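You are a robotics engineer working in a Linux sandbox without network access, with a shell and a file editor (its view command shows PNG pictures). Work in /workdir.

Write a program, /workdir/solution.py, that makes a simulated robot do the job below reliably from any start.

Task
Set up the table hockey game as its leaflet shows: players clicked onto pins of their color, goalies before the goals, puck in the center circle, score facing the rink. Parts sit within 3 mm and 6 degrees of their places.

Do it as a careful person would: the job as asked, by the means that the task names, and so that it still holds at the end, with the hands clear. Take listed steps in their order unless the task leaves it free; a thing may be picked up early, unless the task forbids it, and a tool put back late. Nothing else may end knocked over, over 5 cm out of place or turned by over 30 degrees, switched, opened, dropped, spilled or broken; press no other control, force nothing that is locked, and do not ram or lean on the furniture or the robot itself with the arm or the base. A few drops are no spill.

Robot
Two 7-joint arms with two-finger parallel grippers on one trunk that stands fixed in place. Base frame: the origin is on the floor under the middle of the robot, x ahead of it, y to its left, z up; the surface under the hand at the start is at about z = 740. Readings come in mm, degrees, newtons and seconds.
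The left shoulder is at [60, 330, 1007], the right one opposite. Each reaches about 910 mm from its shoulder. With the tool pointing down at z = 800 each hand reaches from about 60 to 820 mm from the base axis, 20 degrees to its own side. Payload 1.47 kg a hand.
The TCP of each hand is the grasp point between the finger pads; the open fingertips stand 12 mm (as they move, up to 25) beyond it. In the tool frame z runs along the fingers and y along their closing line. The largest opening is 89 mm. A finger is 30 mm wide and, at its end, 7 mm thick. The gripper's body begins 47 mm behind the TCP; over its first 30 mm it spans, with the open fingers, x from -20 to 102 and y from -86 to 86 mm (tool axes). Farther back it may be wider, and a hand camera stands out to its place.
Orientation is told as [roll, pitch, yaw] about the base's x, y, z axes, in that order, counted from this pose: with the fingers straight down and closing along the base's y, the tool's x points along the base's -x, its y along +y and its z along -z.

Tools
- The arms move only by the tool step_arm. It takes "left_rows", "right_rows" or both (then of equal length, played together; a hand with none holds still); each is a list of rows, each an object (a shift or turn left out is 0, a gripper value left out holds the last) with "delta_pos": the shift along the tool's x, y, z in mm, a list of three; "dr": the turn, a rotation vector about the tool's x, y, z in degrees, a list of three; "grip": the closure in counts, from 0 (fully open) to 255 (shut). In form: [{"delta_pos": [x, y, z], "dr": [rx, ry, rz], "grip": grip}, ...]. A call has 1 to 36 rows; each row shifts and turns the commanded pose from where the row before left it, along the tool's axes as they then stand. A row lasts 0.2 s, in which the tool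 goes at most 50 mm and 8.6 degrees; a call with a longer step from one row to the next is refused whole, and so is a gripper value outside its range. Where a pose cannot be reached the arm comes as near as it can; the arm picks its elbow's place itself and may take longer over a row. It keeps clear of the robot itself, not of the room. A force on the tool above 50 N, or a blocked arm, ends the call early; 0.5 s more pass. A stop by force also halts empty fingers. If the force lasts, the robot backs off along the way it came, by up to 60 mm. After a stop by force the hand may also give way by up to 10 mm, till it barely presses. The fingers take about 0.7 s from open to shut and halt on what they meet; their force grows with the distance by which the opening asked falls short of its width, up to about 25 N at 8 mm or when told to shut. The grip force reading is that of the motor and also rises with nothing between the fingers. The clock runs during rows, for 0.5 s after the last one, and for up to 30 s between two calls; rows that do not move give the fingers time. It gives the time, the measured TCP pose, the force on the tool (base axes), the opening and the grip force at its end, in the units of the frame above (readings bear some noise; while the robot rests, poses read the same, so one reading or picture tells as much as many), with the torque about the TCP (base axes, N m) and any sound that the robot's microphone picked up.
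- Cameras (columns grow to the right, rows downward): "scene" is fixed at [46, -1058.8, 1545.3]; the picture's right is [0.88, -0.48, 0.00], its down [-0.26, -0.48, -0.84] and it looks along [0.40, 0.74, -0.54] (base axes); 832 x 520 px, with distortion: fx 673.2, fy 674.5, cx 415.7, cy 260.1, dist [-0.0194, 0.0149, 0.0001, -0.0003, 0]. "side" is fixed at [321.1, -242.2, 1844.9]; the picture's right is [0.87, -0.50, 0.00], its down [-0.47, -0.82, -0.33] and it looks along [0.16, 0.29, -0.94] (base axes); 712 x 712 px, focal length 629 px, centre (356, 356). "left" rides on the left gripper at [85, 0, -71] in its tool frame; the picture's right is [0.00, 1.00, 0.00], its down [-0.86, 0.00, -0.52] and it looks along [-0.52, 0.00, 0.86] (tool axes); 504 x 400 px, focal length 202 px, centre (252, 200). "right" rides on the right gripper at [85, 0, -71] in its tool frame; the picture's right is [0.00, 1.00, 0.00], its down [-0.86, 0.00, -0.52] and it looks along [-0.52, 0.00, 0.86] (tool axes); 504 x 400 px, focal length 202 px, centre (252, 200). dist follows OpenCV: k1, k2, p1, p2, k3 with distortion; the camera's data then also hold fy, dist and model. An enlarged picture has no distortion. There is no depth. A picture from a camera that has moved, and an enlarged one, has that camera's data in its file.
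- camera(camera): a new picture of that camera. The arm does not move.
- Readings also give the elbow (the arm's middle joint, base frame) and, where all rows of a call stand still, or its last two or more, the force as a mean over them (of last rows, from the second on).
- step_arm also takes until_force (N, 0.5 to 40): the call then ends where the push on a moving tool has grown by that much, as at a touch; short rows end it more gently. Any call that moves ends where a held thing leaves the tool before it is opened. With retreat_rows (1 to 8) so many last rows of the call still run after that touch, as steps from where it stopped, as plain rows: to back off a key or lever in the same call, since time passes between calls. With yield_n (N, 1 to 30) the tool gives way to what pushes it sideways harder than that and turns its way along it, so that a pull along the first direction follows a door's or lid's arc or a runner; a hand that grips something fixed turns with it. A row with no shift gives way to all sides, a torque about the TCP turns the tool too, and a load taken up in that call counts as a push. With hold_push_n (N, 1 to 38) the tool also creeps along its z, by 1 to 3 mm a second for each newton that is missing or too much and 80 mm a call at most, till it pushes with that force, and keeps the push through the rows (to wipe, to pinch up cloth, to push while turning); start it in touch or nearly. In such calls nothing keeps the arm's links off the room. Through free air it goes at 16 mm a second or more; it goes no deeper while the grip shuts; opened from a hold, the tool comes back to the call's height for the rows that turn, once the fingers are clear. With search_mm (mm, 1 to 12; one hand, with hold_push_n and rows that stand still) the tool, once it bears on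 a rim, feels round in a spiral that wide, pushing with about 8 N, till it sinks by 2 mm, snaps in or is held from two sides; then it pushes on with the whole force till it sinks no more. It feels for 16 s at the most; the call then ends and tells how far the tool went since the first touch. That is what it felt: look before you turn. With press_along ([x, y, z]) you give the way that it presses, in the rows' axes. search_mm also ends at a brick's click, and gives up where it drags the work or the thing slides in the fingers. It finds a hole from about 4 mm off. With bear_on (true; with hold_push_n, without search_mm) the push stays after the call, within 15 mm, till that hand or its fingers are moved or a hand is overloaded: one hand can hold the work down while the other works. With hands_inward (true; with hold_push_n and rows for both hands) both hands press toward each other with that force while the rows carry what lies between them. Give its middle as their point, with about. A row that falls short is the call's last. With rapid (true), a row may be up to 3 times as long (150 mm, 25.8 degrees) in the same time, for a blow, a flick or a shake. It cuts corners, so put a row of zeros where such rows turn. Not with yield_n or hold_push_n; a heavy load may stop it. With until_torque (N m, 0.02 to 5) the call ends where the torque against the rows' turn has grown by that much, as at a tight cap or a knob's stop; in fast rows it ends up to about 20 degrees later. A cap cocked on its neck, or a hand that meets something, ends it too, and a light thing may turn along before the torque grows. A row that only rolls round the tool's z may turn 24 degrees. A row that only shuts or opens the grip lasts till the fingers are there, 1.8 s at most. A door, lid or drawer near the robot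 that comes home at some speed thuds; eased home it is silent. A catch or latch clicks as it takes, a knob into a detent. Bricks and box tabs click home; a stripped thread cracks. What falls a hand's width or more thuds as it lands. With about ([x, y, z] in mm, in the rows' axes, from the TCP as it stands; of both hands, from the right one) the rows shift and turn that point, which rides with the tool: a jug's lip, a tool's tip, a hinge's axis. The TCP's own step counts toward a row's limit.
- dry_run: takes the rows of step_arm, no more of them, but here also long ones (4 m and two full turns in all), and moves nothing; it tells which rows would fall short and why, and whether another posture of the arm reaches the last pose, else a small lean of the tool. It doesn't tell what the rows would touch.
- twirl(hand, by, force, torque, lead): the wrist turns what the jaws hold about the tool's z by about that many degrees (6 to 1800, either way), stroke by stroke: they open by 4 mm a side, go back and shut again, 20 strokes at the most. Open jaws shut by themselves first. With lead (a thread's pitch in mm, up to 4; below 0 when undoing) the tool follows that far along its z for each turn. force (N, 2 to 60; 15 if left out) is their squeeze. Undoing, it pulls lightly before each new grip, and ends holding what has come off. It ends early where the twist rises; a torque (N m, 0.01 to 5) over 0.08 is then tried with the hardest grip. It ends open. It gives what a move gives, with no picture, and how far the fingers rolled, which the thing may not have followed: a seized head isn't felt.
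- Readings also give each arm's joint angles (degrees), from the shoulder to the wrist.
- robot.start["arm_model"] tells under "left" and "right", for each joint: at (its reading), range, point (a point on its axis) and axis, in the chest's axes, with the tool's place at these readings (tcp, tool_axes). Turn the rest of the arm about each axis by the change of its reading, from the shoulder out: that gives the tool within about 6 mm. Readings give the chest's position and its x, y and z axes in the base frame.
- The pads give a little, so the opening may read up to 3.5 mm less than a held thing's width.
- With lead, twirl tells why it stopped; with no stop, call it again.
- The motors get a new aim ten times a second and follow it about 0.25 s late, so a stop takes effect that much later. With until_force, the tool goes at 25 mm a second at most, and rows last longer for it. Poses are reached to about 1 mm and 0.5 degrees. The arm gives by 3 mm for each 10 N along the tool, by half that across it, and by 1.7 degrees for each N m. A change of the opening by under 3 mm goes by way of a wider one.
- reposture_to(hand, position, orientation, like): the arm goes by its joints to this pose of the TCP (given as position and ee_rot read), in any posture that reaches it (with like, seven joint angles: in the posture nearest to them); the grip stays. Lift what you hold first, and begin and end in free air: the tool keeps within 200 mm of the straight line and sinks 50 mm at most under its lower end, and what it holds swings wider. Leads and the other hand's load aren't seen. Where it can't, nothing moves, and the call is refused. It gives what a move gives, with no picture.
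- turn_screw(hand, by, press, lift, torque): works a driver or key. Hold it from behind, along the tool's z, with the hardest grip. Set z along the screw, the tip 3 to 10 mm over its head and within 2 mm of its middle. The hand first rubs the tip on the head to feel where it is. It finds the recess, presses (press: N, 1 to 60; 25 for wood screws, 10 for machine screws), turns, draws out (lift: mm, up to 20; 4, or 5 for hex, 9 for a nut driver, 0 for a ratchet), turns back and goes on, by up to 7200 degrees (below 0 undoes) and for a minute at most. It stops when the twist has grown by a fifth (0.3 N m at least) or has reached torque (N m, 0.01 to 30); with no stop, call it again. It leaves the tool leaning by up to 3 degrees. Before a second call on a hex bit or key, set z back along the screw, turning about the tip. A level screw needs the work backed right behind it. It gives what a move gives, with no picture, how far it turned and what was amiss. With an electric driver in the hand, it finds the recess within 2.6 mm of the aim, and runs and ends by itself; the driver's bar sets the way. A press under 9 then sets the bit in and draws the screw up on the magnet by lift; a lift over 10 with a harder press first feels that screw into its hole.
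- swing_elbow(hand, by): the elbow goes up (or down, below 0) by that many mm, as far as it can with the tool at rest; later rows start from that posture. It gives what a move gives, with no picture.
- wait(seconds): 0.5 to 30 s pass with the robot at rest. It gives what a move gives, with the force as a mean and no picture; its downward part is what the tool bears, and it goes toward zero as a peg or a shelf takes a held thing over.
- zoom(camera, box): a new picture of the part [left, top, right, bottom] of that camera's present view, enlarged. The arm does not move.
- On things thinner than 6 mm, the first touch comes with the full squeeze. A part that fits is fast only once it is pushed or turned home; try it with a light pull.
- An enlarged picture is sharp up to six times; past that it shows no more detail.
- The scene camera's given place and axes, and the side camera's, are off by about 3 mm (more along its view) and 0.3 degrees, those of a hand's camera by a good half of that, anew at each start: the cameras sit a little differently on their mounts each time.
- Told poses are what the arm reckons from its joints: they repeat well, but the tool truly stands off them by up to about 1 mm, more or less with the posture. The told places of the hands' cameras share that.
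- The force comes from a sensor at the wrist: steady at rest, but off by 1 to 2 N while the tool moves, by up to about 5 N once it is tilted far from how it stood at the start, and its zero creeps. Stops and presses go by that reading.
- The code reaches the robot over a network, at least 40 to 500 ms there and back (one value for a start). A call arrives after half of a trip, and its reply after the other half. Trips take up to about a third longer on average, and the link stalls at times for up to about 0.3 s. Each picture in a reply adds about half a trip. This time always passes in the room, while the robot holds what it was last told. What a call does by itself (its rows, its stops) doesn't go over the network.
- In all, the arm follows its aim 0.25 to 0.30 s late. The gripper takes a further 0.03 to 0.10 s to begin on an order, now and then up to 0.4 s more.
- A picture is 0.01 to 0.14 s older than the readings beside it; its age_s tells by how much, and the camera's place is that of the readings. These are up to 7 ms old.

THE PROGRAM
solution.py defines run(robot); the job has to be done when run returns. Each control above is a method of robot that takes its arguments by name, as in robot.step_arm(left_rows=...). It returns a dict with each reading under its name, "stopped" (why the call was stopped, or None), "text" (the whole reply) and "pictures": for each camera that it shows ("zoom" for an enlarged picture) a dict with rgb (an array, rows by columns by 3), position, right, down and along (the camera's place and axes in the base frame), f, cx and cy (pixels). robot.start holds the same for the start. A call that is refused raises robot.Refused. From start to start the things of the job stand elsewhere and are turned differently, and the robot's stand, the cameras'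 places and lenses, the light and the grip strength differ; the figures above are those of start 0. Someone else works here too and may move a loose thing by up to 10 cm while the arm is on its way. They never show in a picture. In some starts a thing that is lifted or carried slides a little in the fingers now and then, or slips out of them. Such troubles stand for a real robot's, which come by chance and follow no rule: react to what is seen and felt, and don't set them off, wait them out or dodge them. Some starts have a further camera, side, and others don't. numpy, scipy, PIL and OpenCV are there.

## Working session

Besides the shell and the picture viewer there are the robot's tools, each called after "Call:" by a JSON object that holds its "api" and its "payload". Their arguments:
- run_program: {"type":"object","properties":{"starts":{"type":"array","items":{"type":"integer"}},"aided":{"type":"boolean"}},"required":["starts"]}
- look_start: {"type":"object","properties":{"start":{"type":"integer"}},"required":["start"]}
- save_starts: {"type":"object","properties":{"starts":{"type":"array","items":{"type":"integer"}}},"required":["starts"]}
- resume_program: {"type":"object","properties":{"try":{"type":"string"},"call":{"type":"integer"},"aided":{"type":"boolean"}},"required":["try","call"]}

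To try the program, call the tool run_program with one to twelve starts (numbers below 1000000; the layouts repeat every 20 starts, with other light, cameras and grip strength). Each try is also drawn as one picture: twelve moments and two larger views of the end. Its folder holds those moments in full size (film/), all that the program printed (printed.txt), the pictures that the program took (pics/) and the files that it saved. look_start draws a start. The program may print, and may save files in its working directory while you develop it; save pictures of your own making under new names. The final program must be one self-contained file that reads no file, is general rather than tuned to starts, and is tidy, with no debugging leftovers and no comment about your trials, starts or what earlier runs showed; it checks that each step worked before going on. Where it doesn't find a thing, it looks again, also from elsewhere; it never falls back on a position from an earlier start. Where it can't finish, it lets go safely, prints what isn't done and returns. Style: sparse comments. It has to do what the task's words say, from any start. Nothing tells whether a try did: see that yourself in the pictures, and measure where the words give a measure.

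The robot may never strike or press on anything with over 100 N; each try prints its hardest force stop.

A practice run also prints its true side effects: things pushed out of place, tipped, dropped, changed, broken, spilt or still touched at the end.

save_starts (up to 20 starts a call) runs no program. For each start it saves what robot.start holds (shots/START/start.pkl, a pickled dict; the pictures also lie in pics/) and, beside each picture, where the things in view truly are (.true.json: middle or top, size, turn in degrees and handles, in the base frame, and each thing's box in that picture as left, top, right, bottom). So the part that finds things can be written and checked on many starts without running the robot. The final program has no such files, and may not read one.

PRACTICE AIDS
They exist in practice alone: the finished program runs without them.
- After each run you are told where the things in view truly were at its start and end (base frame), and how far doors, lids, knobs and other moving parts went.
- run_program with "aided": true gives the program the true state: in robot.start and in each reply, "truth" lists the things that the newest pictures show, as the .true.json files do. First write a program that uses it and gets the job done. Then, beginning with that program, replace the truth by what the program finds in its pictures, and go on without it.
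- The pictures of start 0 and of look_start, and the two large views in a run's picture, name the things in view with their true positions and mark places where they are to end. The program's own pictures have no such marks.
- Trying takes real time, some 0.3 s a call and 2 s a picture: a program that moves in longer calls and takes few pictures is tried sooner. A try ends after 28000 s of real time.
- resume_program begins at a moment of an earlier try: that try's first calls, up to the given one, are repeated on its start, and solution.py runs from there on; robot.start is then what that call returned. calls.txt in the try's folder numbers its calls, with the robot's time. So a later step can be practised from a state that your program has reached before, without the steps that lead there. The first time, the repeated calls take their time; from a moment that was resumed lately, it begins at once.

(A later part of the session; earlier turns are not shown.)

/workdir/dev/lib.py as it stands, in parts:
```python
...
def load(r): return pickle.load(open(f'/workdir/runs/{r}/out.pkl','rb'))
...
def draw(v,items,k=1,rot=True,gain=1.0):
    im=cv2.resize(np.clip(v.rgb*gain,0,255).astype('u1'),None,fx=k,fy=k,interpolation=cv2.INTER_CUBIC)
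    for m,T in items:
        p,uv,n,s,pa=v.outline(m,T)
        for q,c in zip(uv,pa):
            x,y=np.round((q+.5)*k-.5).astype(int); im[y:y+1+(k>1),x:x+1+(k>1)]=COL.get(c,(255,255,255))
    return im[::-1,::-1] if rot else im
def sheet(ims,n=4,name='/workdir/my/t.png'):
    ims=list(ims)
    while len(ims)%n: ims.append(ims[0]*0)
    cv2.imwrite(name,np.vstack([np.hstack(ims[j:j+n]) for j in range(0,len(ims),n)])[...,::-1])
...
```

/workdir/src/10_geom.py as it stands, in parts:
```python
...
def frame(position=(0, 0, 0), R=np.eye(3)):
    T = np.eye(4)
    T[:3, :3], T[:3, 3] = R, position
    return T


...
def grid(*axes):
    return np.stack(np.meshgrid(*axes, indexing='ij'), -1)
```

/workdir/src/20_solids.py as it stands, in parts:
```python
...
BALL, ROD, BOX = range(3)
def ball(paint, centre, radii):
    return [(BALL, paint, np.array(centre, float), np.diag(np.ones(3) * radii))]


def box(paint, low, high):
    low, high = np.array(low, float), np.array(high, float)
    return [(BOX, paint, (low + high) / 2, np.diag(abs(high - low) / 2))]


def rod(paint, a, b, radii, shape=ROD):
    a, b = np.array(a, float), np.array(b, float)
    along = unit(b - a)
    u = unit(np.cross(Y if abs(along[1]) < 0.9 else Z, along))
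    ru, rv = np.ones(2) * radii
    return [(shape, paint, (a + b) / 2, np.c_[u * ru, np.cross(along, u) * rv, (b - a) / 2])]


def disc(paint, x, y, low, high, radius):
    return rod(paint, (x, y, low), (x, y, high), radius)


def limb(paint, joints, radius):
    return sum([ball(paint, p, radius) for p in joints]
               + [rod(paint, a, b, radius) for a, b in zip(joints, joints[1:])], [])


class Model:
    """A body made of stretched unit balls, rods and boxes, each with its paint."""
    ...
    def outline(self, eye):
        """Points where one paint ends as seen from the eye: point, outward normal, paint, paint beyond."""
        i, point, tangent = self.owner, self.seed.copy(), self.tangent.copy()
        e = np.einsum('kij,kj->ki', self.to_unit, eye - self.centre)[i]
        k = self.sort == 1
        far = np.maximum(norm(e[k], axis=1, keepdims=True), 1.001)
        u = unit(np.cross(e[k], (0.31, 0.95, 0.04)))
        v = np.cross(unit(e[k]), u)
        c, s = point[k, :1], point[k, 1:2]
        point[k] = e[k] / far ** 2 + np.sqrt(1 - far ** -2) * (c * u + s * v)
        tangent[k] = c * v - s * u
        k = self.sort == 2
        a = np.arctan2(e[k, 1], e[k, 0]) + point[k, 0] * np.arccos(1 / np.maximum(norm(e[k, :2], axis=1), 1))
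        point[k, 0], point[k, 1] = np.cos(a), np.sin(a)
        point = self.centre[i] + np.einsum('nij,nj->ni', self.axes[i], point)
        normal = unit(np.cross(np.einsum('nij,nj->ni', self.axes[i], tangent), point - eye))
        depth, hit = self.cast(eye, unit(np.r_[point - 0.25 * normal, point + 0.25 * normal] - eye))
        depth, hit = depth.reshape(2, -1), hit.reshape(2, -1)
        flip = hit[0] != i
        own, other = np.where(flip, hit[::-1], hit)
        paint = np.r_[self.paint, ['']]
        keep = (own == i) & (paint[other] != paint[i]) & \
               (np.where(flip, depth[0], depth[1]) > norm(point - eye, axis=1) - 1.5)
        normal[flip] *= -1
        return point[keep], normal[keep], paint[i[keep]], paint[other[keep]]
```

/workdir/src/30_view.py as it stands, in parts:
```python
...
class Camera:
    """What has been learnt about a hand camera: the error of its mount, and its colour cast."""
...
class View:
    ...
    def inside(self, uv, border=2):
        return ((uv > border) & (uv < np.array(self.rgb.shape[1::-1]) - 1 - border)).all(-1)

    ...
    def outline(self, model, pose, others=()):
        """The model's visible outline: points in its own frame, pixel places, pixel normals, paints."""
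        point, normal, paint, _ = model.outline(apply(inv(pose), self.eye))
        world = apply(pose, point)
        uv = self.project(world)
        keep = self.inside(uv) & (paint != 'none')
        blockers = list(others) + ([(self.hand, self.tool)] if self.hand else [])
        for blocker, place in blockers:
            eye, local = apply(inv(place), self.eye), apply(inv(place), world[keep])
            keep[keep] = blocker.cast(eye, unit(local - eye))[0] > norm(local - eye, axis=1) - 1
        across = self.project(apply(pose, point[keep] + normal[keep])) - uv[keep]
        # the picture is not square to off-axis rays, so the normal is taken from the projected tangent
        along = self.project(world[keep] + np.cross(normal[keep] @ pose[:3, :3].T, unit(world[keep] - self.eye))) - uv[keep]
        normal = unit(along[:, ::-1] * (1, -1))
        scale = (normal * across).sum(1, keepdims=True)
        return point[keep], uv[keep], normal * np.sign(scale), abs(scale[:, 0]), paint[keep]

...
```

View /workdir/my/t.png

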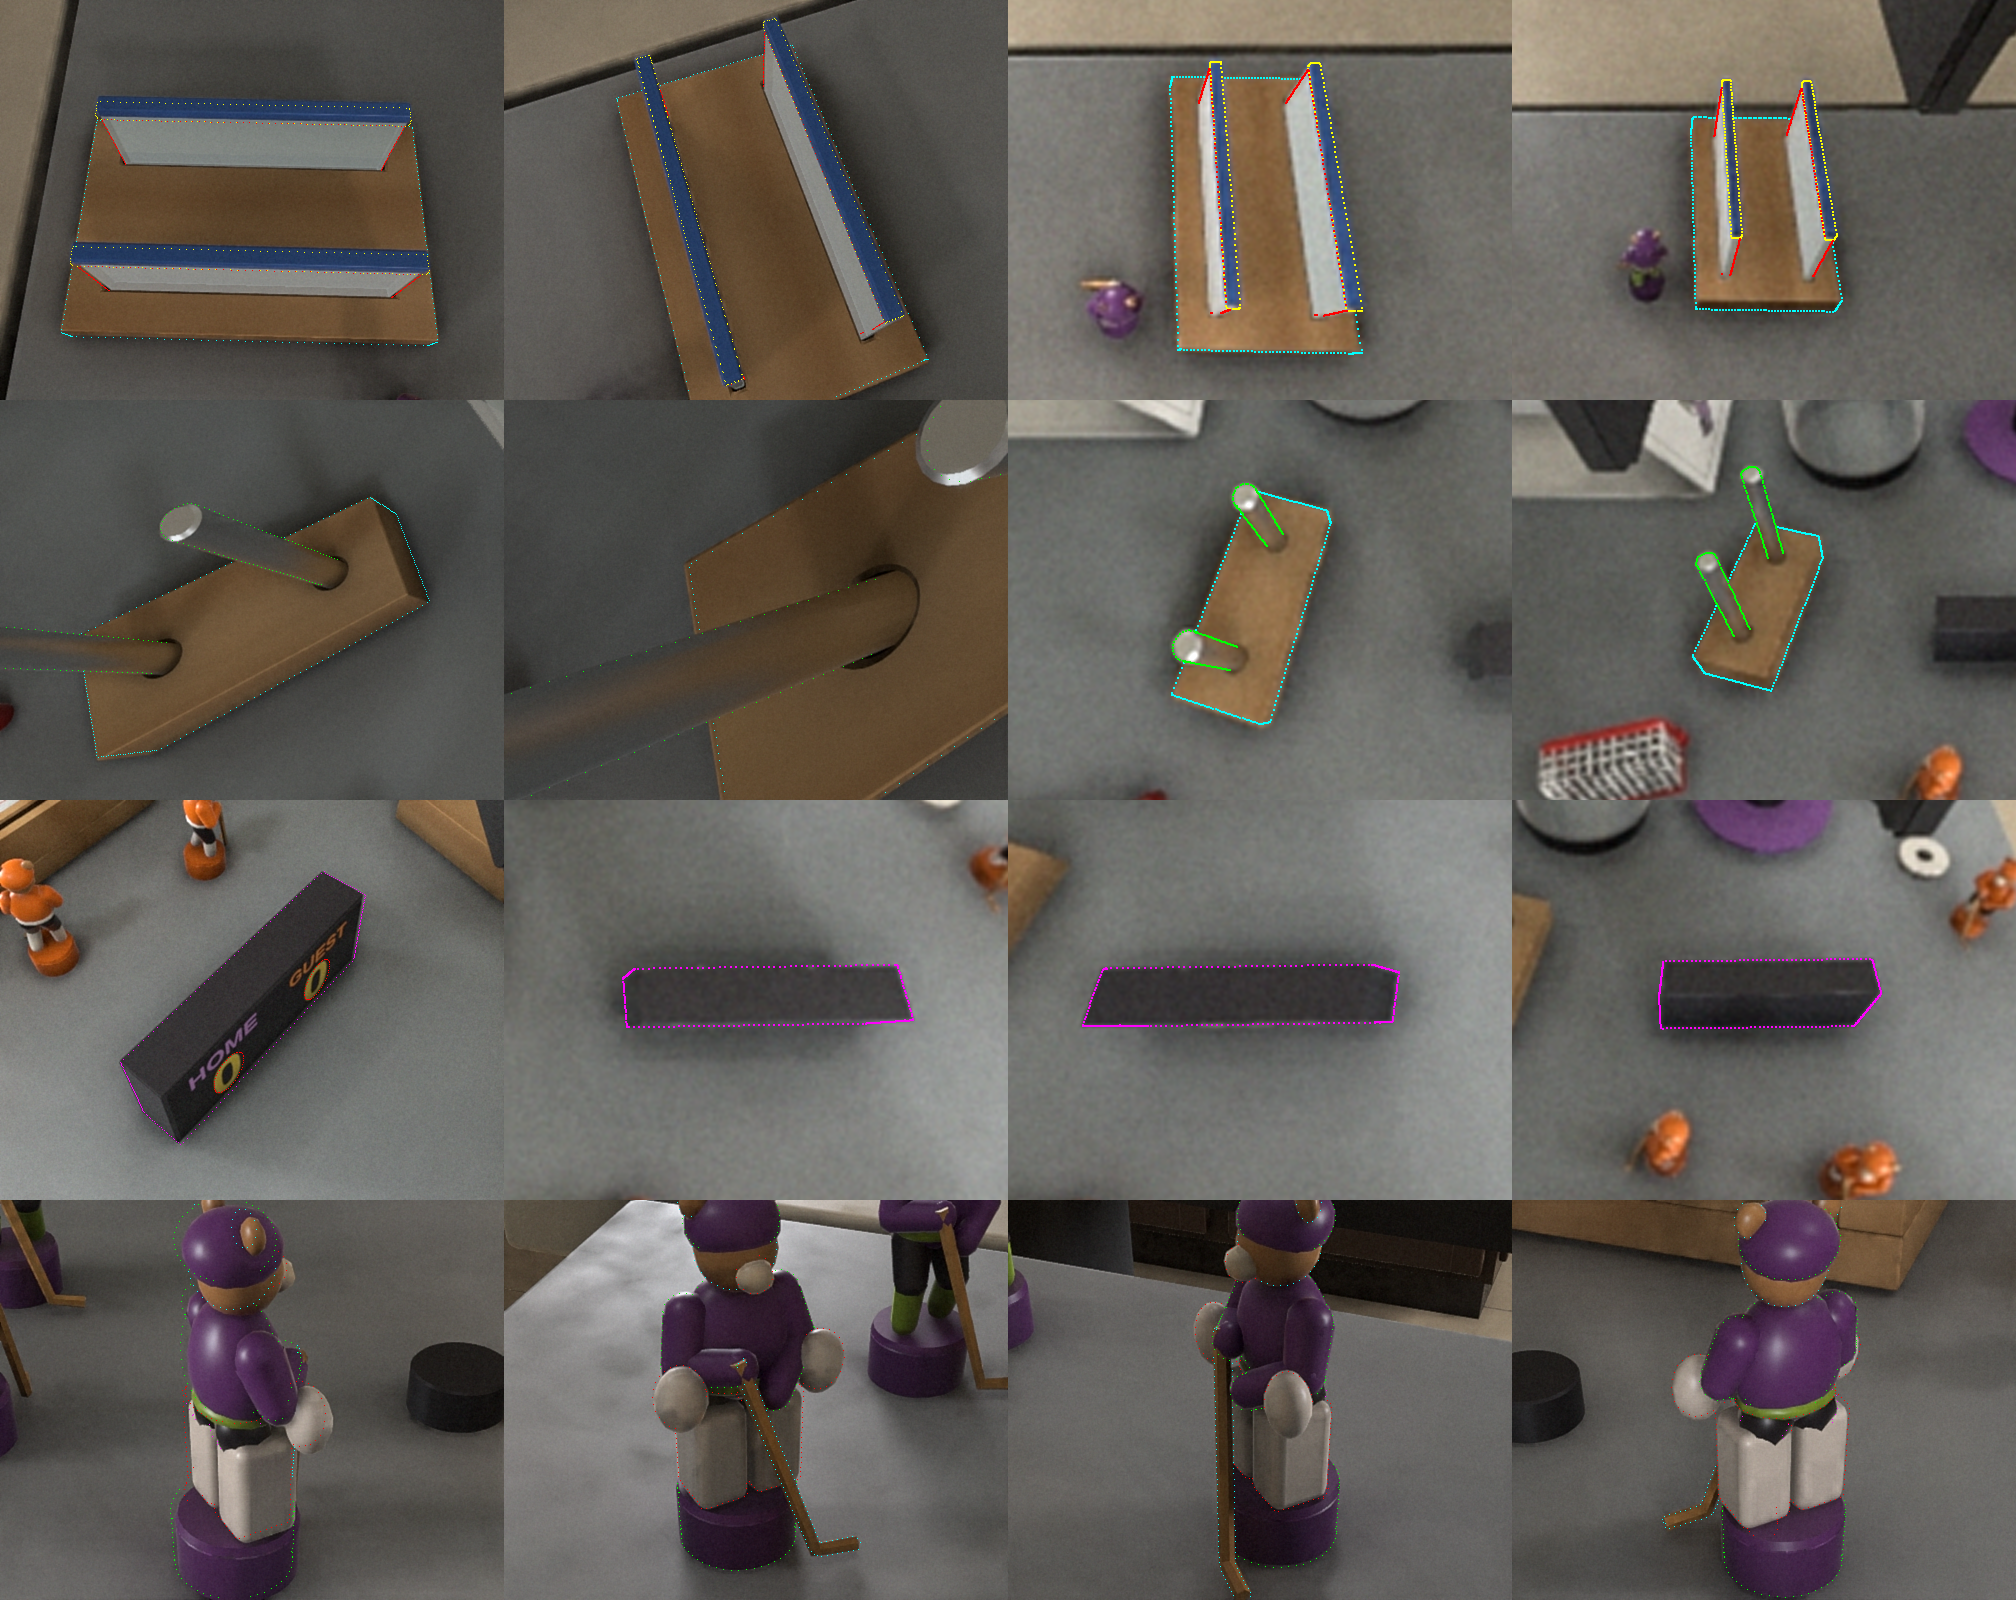

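```bash
cd /workdir/src
python3 - <<'E'
s=open('20_solids.py').read()
s=s.replace('''        return point[keep], normal[keep], paint[i[keep]], paint[other[keep]]
''','''        return point[keep], normal[keep], paint[i[keep]]

    def cloud(self, step):
        """Points on the surface, about a step apart."""
        clouds = []
        for shape, centre, axes in zip(self.shape, self.centre, self.axes):
            u = grid(*[np.linspace(-1, 1, 2 + int(2 * s / step)) for s in norm(axes, axis=0)]).reshape(-1, 3)
            u = u[abs(u).max(1) == 1]
            n = (3, 2, 1)[shape]
            u[:, :n] /= np.maximum(norm(u[:, :n], axis=1, keepdims=True), 1)
            clouds.append(centre + u @ axes.T)
        return np.concatenate(clouds)

    def distance(self, points):
        """The least distance from the points to the boxes round the solids; below 0 inside."""
        size = norm(self.axes, axis=1)[..., None]
        out = (abs(self.to_unit @ (points.T - self.centre[..., None])) - 1) * size
        return (norm(np.maximum(out, 0), axis=1) + np.minimum(out.max(1), 0)).min(initial=np.inf)
''')
open('20_solids.py','w').write(s)
s=open('30_view.py').read()
s=s.replace("point, normal, paint, _ = model.outline","point, normal, paint = model.outline")
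open('30_view.py','w').write(s)
E
cat > 25_models.py <<'E'
FLOOR, BOARDS = 16.0, 40.0
PINS = [(126, 0), (92, 58), (92, -58), (43, 0), (-34, 74), (-34, -74)]  # orange; purple is mirrored
TEAMS = {'purple': -1, 'orange': 1}
GOAL_LINE, SLOT, HOLE = 155, 201, (40, 116)


def rink_solids():
    solids = box('none', (-192, -107, 0), (192, 107, FLOOR)) + disc('blue', 0, 0, FLOOR, FLOOR + 0.05, 3.8)
    for team, s in TEAMS.items():
        solids += box('wood', (-210, s * 107, 0), (210, s * 125, BOARDS))
        solids += box('wood', (s * 192, -125, 0), (s * 210, 125, BOARDS))
        solids += box('blue', (s * 64 - 0.65, -107, FLOOR), (s * 64 + 0.65, 107, FLOOR + 0.05))
        solids += box('red', (-0.75, s * 25, FLOOR), (0.75, s * 107, FLOOR + 0.05))
        solids += box('red', (s * GOAL_LINE - 0.3, -95, FLOOR), (s * GOAL_LINE + 0.3, 95, FLOOR + 0.05))
        solids += box('black', (s * SLOT - 2.1, -55.2, BOARDS), (s * SLOT + 2.1, 55.2, BOARDS + 0.05))
        solids += disc('black', s * HOLE[0], HOLE[1], BOARDS, BOARDS + 0.05, 5.2)
        for x, y in PINS:
            solids += disc(team, s * x, y, FLOOR, FLOOR + 0.05, 8.9) + disc('none', s * x, y, FLOOR, FLOOR + 8, 1.5)
        for t in (-1, 1):
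            solids += disc('none', s * GOAL_LINE, t * 30, FLOOR, FLOOR + 8, 1.5)
            solids += rod('none', (s * 162, t * 115, 20), (s * 200, t * 77, 20), (19.9, 8), BOX)
    return solids


def figure_solids(team, goalie):
    trim = 'white' if team == 'orange' else 'green'
    solids = (disc(team, 0, 0, 0, 11.6, 10.6) + ball(team, (0, 0, 40.7), (8.7, 6.9, 9.9))
              + ball('wood', (0, -0.8, 54.9), 6.2) + ball(team, (0, 0.1, 58.6), (7.1, 7.1, 5))
              + ball('white', (0, -6.9, 53), 2.65) + disc(trim, 0, 0, 33.5, 33.8, (8.25, 6.5))
              + limb(team, [(8.45, 0.4, 45.6), (10.5, -2, 38.2), (3.1, -7.7, 33.2)], 3)
              + limb(team, [(-8.45, 0.4, 45.6), (-10.5, -2, 38.2), (-2.9, -7.8, 39.2)], 3)
              + rod('wood', (-3.8, -8.8, 41.2), (8.2, -14.6, 3.3), (0.85, 1.15), BOX)
              + rod('wood', (8.2, -14.6, 3.3), (16.3, -15.6, 2.8), (0.5, 1.3), BOX))
    for s, ankle in ((1, (5.9, 3.3, 12.5)), (-1, (-6.1, -2.8, 13))):
        solids += ball('wood', (s * 6.1, 0.2, 62.6), (2.25, 1.5, 2.5))
        if goalie:
            solids += ball('white', (s * 12.4, -5.8, 35.6), (4.2, 3.5, 5))
            solids += box('white', (s * 1.1, -6, 12.5), (s * 9.5, 4, 31))
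        else:
            solids += limb('black', [(s * 4.35, 1.6, 31.3), (s * 4.85, -1.75, 23.9)], 3.7)
            solids += limb(trim, [(s * 4.85, -1.75, 23.9), ankle], 2.55)
    return solids


def goal_solids():
    half = [(0, 30, 5), (0, 30, 31), (0, 28.65, 34.15), (0, 25.5, 35.5)]
    solids = limb('red', half + [(x, -y, z) for x, y, z in half[::-1]], 2.7) + box('red', (-29, -31.5, 0), (-26, 31.5, 3))
    for y in (-30, 30):
        solids += disc('red', 0, y, 0, 11, 4.7) + box('red', (-29, y - 1.5, 0), (0, y + 1.5, 3))
    return solids


def board_solids():
    return box('black', (-60, -11, 0), (60, 11, 46)) + sum(
        (rod('yellow', (x, -11, 17.6), (x, -11.1, 17.6), (8.9, 12.1)) for x in (-29, 29)), [])


def screen_solids():
    return box('blue', (-55, -3, 60), (55, 3, 66)) + box('white', (-54, -2, 0), (54, 2, 60))


def finger_tip(opening):
    """How far the fingertips stand beyond the TCP."""
    return math.sqrt(55 ** 2 - (opening / 2 - 8.9) ** 2) - 30


def hand_solids(opening):
    y, tip = opening / 2, finger_tip(opening)
    solids = (box('none', (-22, -53, -50), (22, 53, -90)) + box('none', (-38, -53, -90), (38, 53, -150))
              + box('none', (-57, -30, -85), (0, 30, -125)) + box('none', (-52, -52, -150), (52, 52, -300))
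              + box('none', (75, -13, -72), (111, 13, -103)) + box('none', (30, -13, -95), (90, 13, -130)))
    for s in (-1, 1):
        solids += box('none', (-16, s * y, tip), (16, s * (y + 7), tip - 10))
        solids += box('none', (-16, s * y, tip - 10), (16, s * (y + 14), tip - 45))
        solids += rod('none', (0, s * (y + 14), tip - 38), (0, s * (0.7 * y + 44), tip - 78), (19, 11), BOX)
    return solids


E
cat > ../dev/hand1.py <<'E'
exec(open('/workdir/dev/lib.py').read())
from scipy.spatial.transform import Rotation
def hm(w):
    S=[(a,'white',c,d) for a,b,c,d in hand_solids(w)]; return Model(S,1.5)
ims=[]
def tool_of(v): 
    C=frame((85,0,-71),np.c_[(0,1,0),(-0.8564,0,-0.5163),(-0.5163,0,0.8564)]); return v.told@inv(C)
o=load('008_start4'); v=View(o[3],Camera()); ims.append(draw(v,[(hm(88.7),tool_of(v))],gain=2))
o=load('011_start1')
for k in ('skhand','goalhand','boardhand'):
    v=View(o[k],Camera()); ims.append(draw(v,[(hm(o[k]['w']),tool_of(v))],gain=2.5))
o=load('009_start0')
print({k:(o[k].keys(),o[k].get('w')) for k in ('gy88','gx60')})
print(open('/workdir/runs/009_start0/solution.py').read().split('def run')[1][:1500])
sheet(ims)
E
python3 ../dev/hand1.py; python3 - <<'E'
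import pickle
d=pickle.load(open('/workdir/shots/0/start.pkl','rb'))
print(d['arm_model']['left']['range'],d['arm_model']['right']['range'])
E
```

```text
{'gy88': (dict_keys(['position', 'right', 'down', 'along', 'f', 'cx', 'cy', 'age_s', 'rgb', 'tool', 'w', 'other']), 88.7), 'gx60': (dict_keys(['position', 'right', 'down', 'along', 'f', 'cx', 'cy', 'age_s', 'rgb', 'tool', 'w', 'other']), 88.7)}
(robot):
    R=Arm(robot,'right'); L=Arm(robot,'left')
    out={}; ims=[]
    def shot(name,A,P,k):
        z=look(A,P,k); z['other']=pose((L if A is R else R).last,(L if A is R else R).h); out[name]=z; ims.append(z['rgb'][::-1,::-1])
    R.repost([450,-200,1000],-90)
    L.repost([450,200,1000],180)
    R.go([450,-120,1000],ori(-270,-40))
    for w in (88.7,40):
        L.grip(counts(w)); shot('gy%d'%w,R,[450,200,1080],2)
    L.go([450,200,1000],ori(90)); 
    for w in (88.7,60,40,20):
        L.grip(counts(w)); shot('gx%d'%w,R,[450,200,1050],2.5)
    mosaic('g.png',ims); ims.clear()
    L.grip(counts(55))
    # skater at 521,434 yaw -60
    c=np.array([521,434.]); yaw=-60
    for rel,z in ((90,800),(90,790),(90,780),(120,790),(150,790),(180,790),(180,805),(210,790),(240,790),(90,815)):
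        r=robot.camera(camera='side'); t=truth(r,'purple toy skater',c); yaw=t['yaw']
        c=np.array(t['centre'][:2])+rotv(UP*yaw)[:2,:2]@[0,4.5]
        y=(yaw+rel)%360
        if y<45 or y>335: y+=180
        L.go([*c,880],ori(y)); L.go([*c,z],v=25)
        w=L.grip(255)
        shot('h%d_%d'%(rel,z),L,[*c,772],2.5)
        r=robot.camera(camera='left'); t2=truth(r,'purple toy skater',c)
        print(rel,z,y,'w',w,L.last['left_finger_force'],L.last['left_contact_force'],t['centre'],t['yaw'],'->',t2['centre'],t2['yaw'],t2['tilt'])
        L.grip(counts(55)); L.go([*c,880])
    mosaic('h.png',ims,4); ims.clear()
    pickle.dump(out,open('out.pkl','wb'))

[[-175.0, 175.0], [-116.0, 118.0], [-175.0, 175.0], [-3.0, 181.0], [-175.0, 175.0], [-95.0, 178.0], [-175.0, 175.0]] [[-175.0, 175.0], [-116.0, 118.0], [-175.0, 175.0], [-3.0, 181.0], [-175.0, 175.0], [-95.0, 178.0], [-175.0, 175.0]]
```

View /workdir/my/t.png

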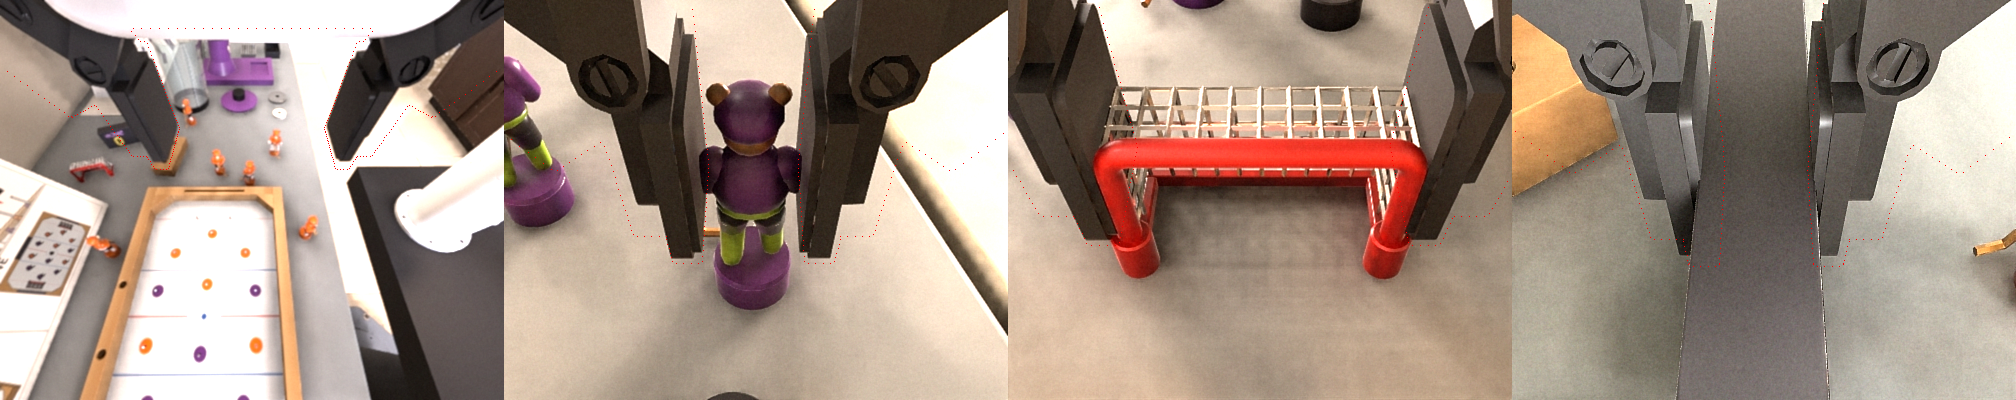

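```bash
cd /workdir; python3 - <<'E'
s=open('src/25_models.py').read()
i=s.index('def hand_solids')
s=s[:i]+'''def hand_solids(opening):
    y, tip = opening / 2, finger_tip(opening)
    solids = (box('none', (-22, -53, -50), (22, 53, -90)) + box('none', (-38, -53, -90), (38, 53, -150))
              + box('none', (-57, -30, -85), (0, 30, -125)) + box('none', (-52, -52, -150), (52, 52, -300))
              + box('none', (75, -13, -72), (111, 13, -103)) + box('none', (30, -13, -95), (90, 13, -130)))
    for s in (-1, 1):
        solids += box('none', (-15.5, s * y, tip), (15.5, s * (y + 7), tip - 50))
        solids += box('none', (-13, s * y, tip - 14), (13, s * (y + 14), tip - 50))
        solids += rod('none', (0, s * (y + 14), tip - 42), (0, s * (0.7 * y + 44), tip - 78), (17, 9), BOX)
    return solids


'''
open('src/25_models.py','w').write(s)
E
cat >> dev/hand1.py <<'E'
for k in ('gy88','gy40','gx88','gx60','gx40','gx20'):
    v=View(o[k],Camera()); p,R=o[k]['other']; ims.append(draw(v,[(hm(float(k[2:])),frame(p,R))],gain=1.6))
sheet([cv2.dilate(i,np.ones((1,1))) for i in ims[:2]+ims[4:]])
E
python3 dev/hand1.py >/dev/null
```

```text
(no output)
```

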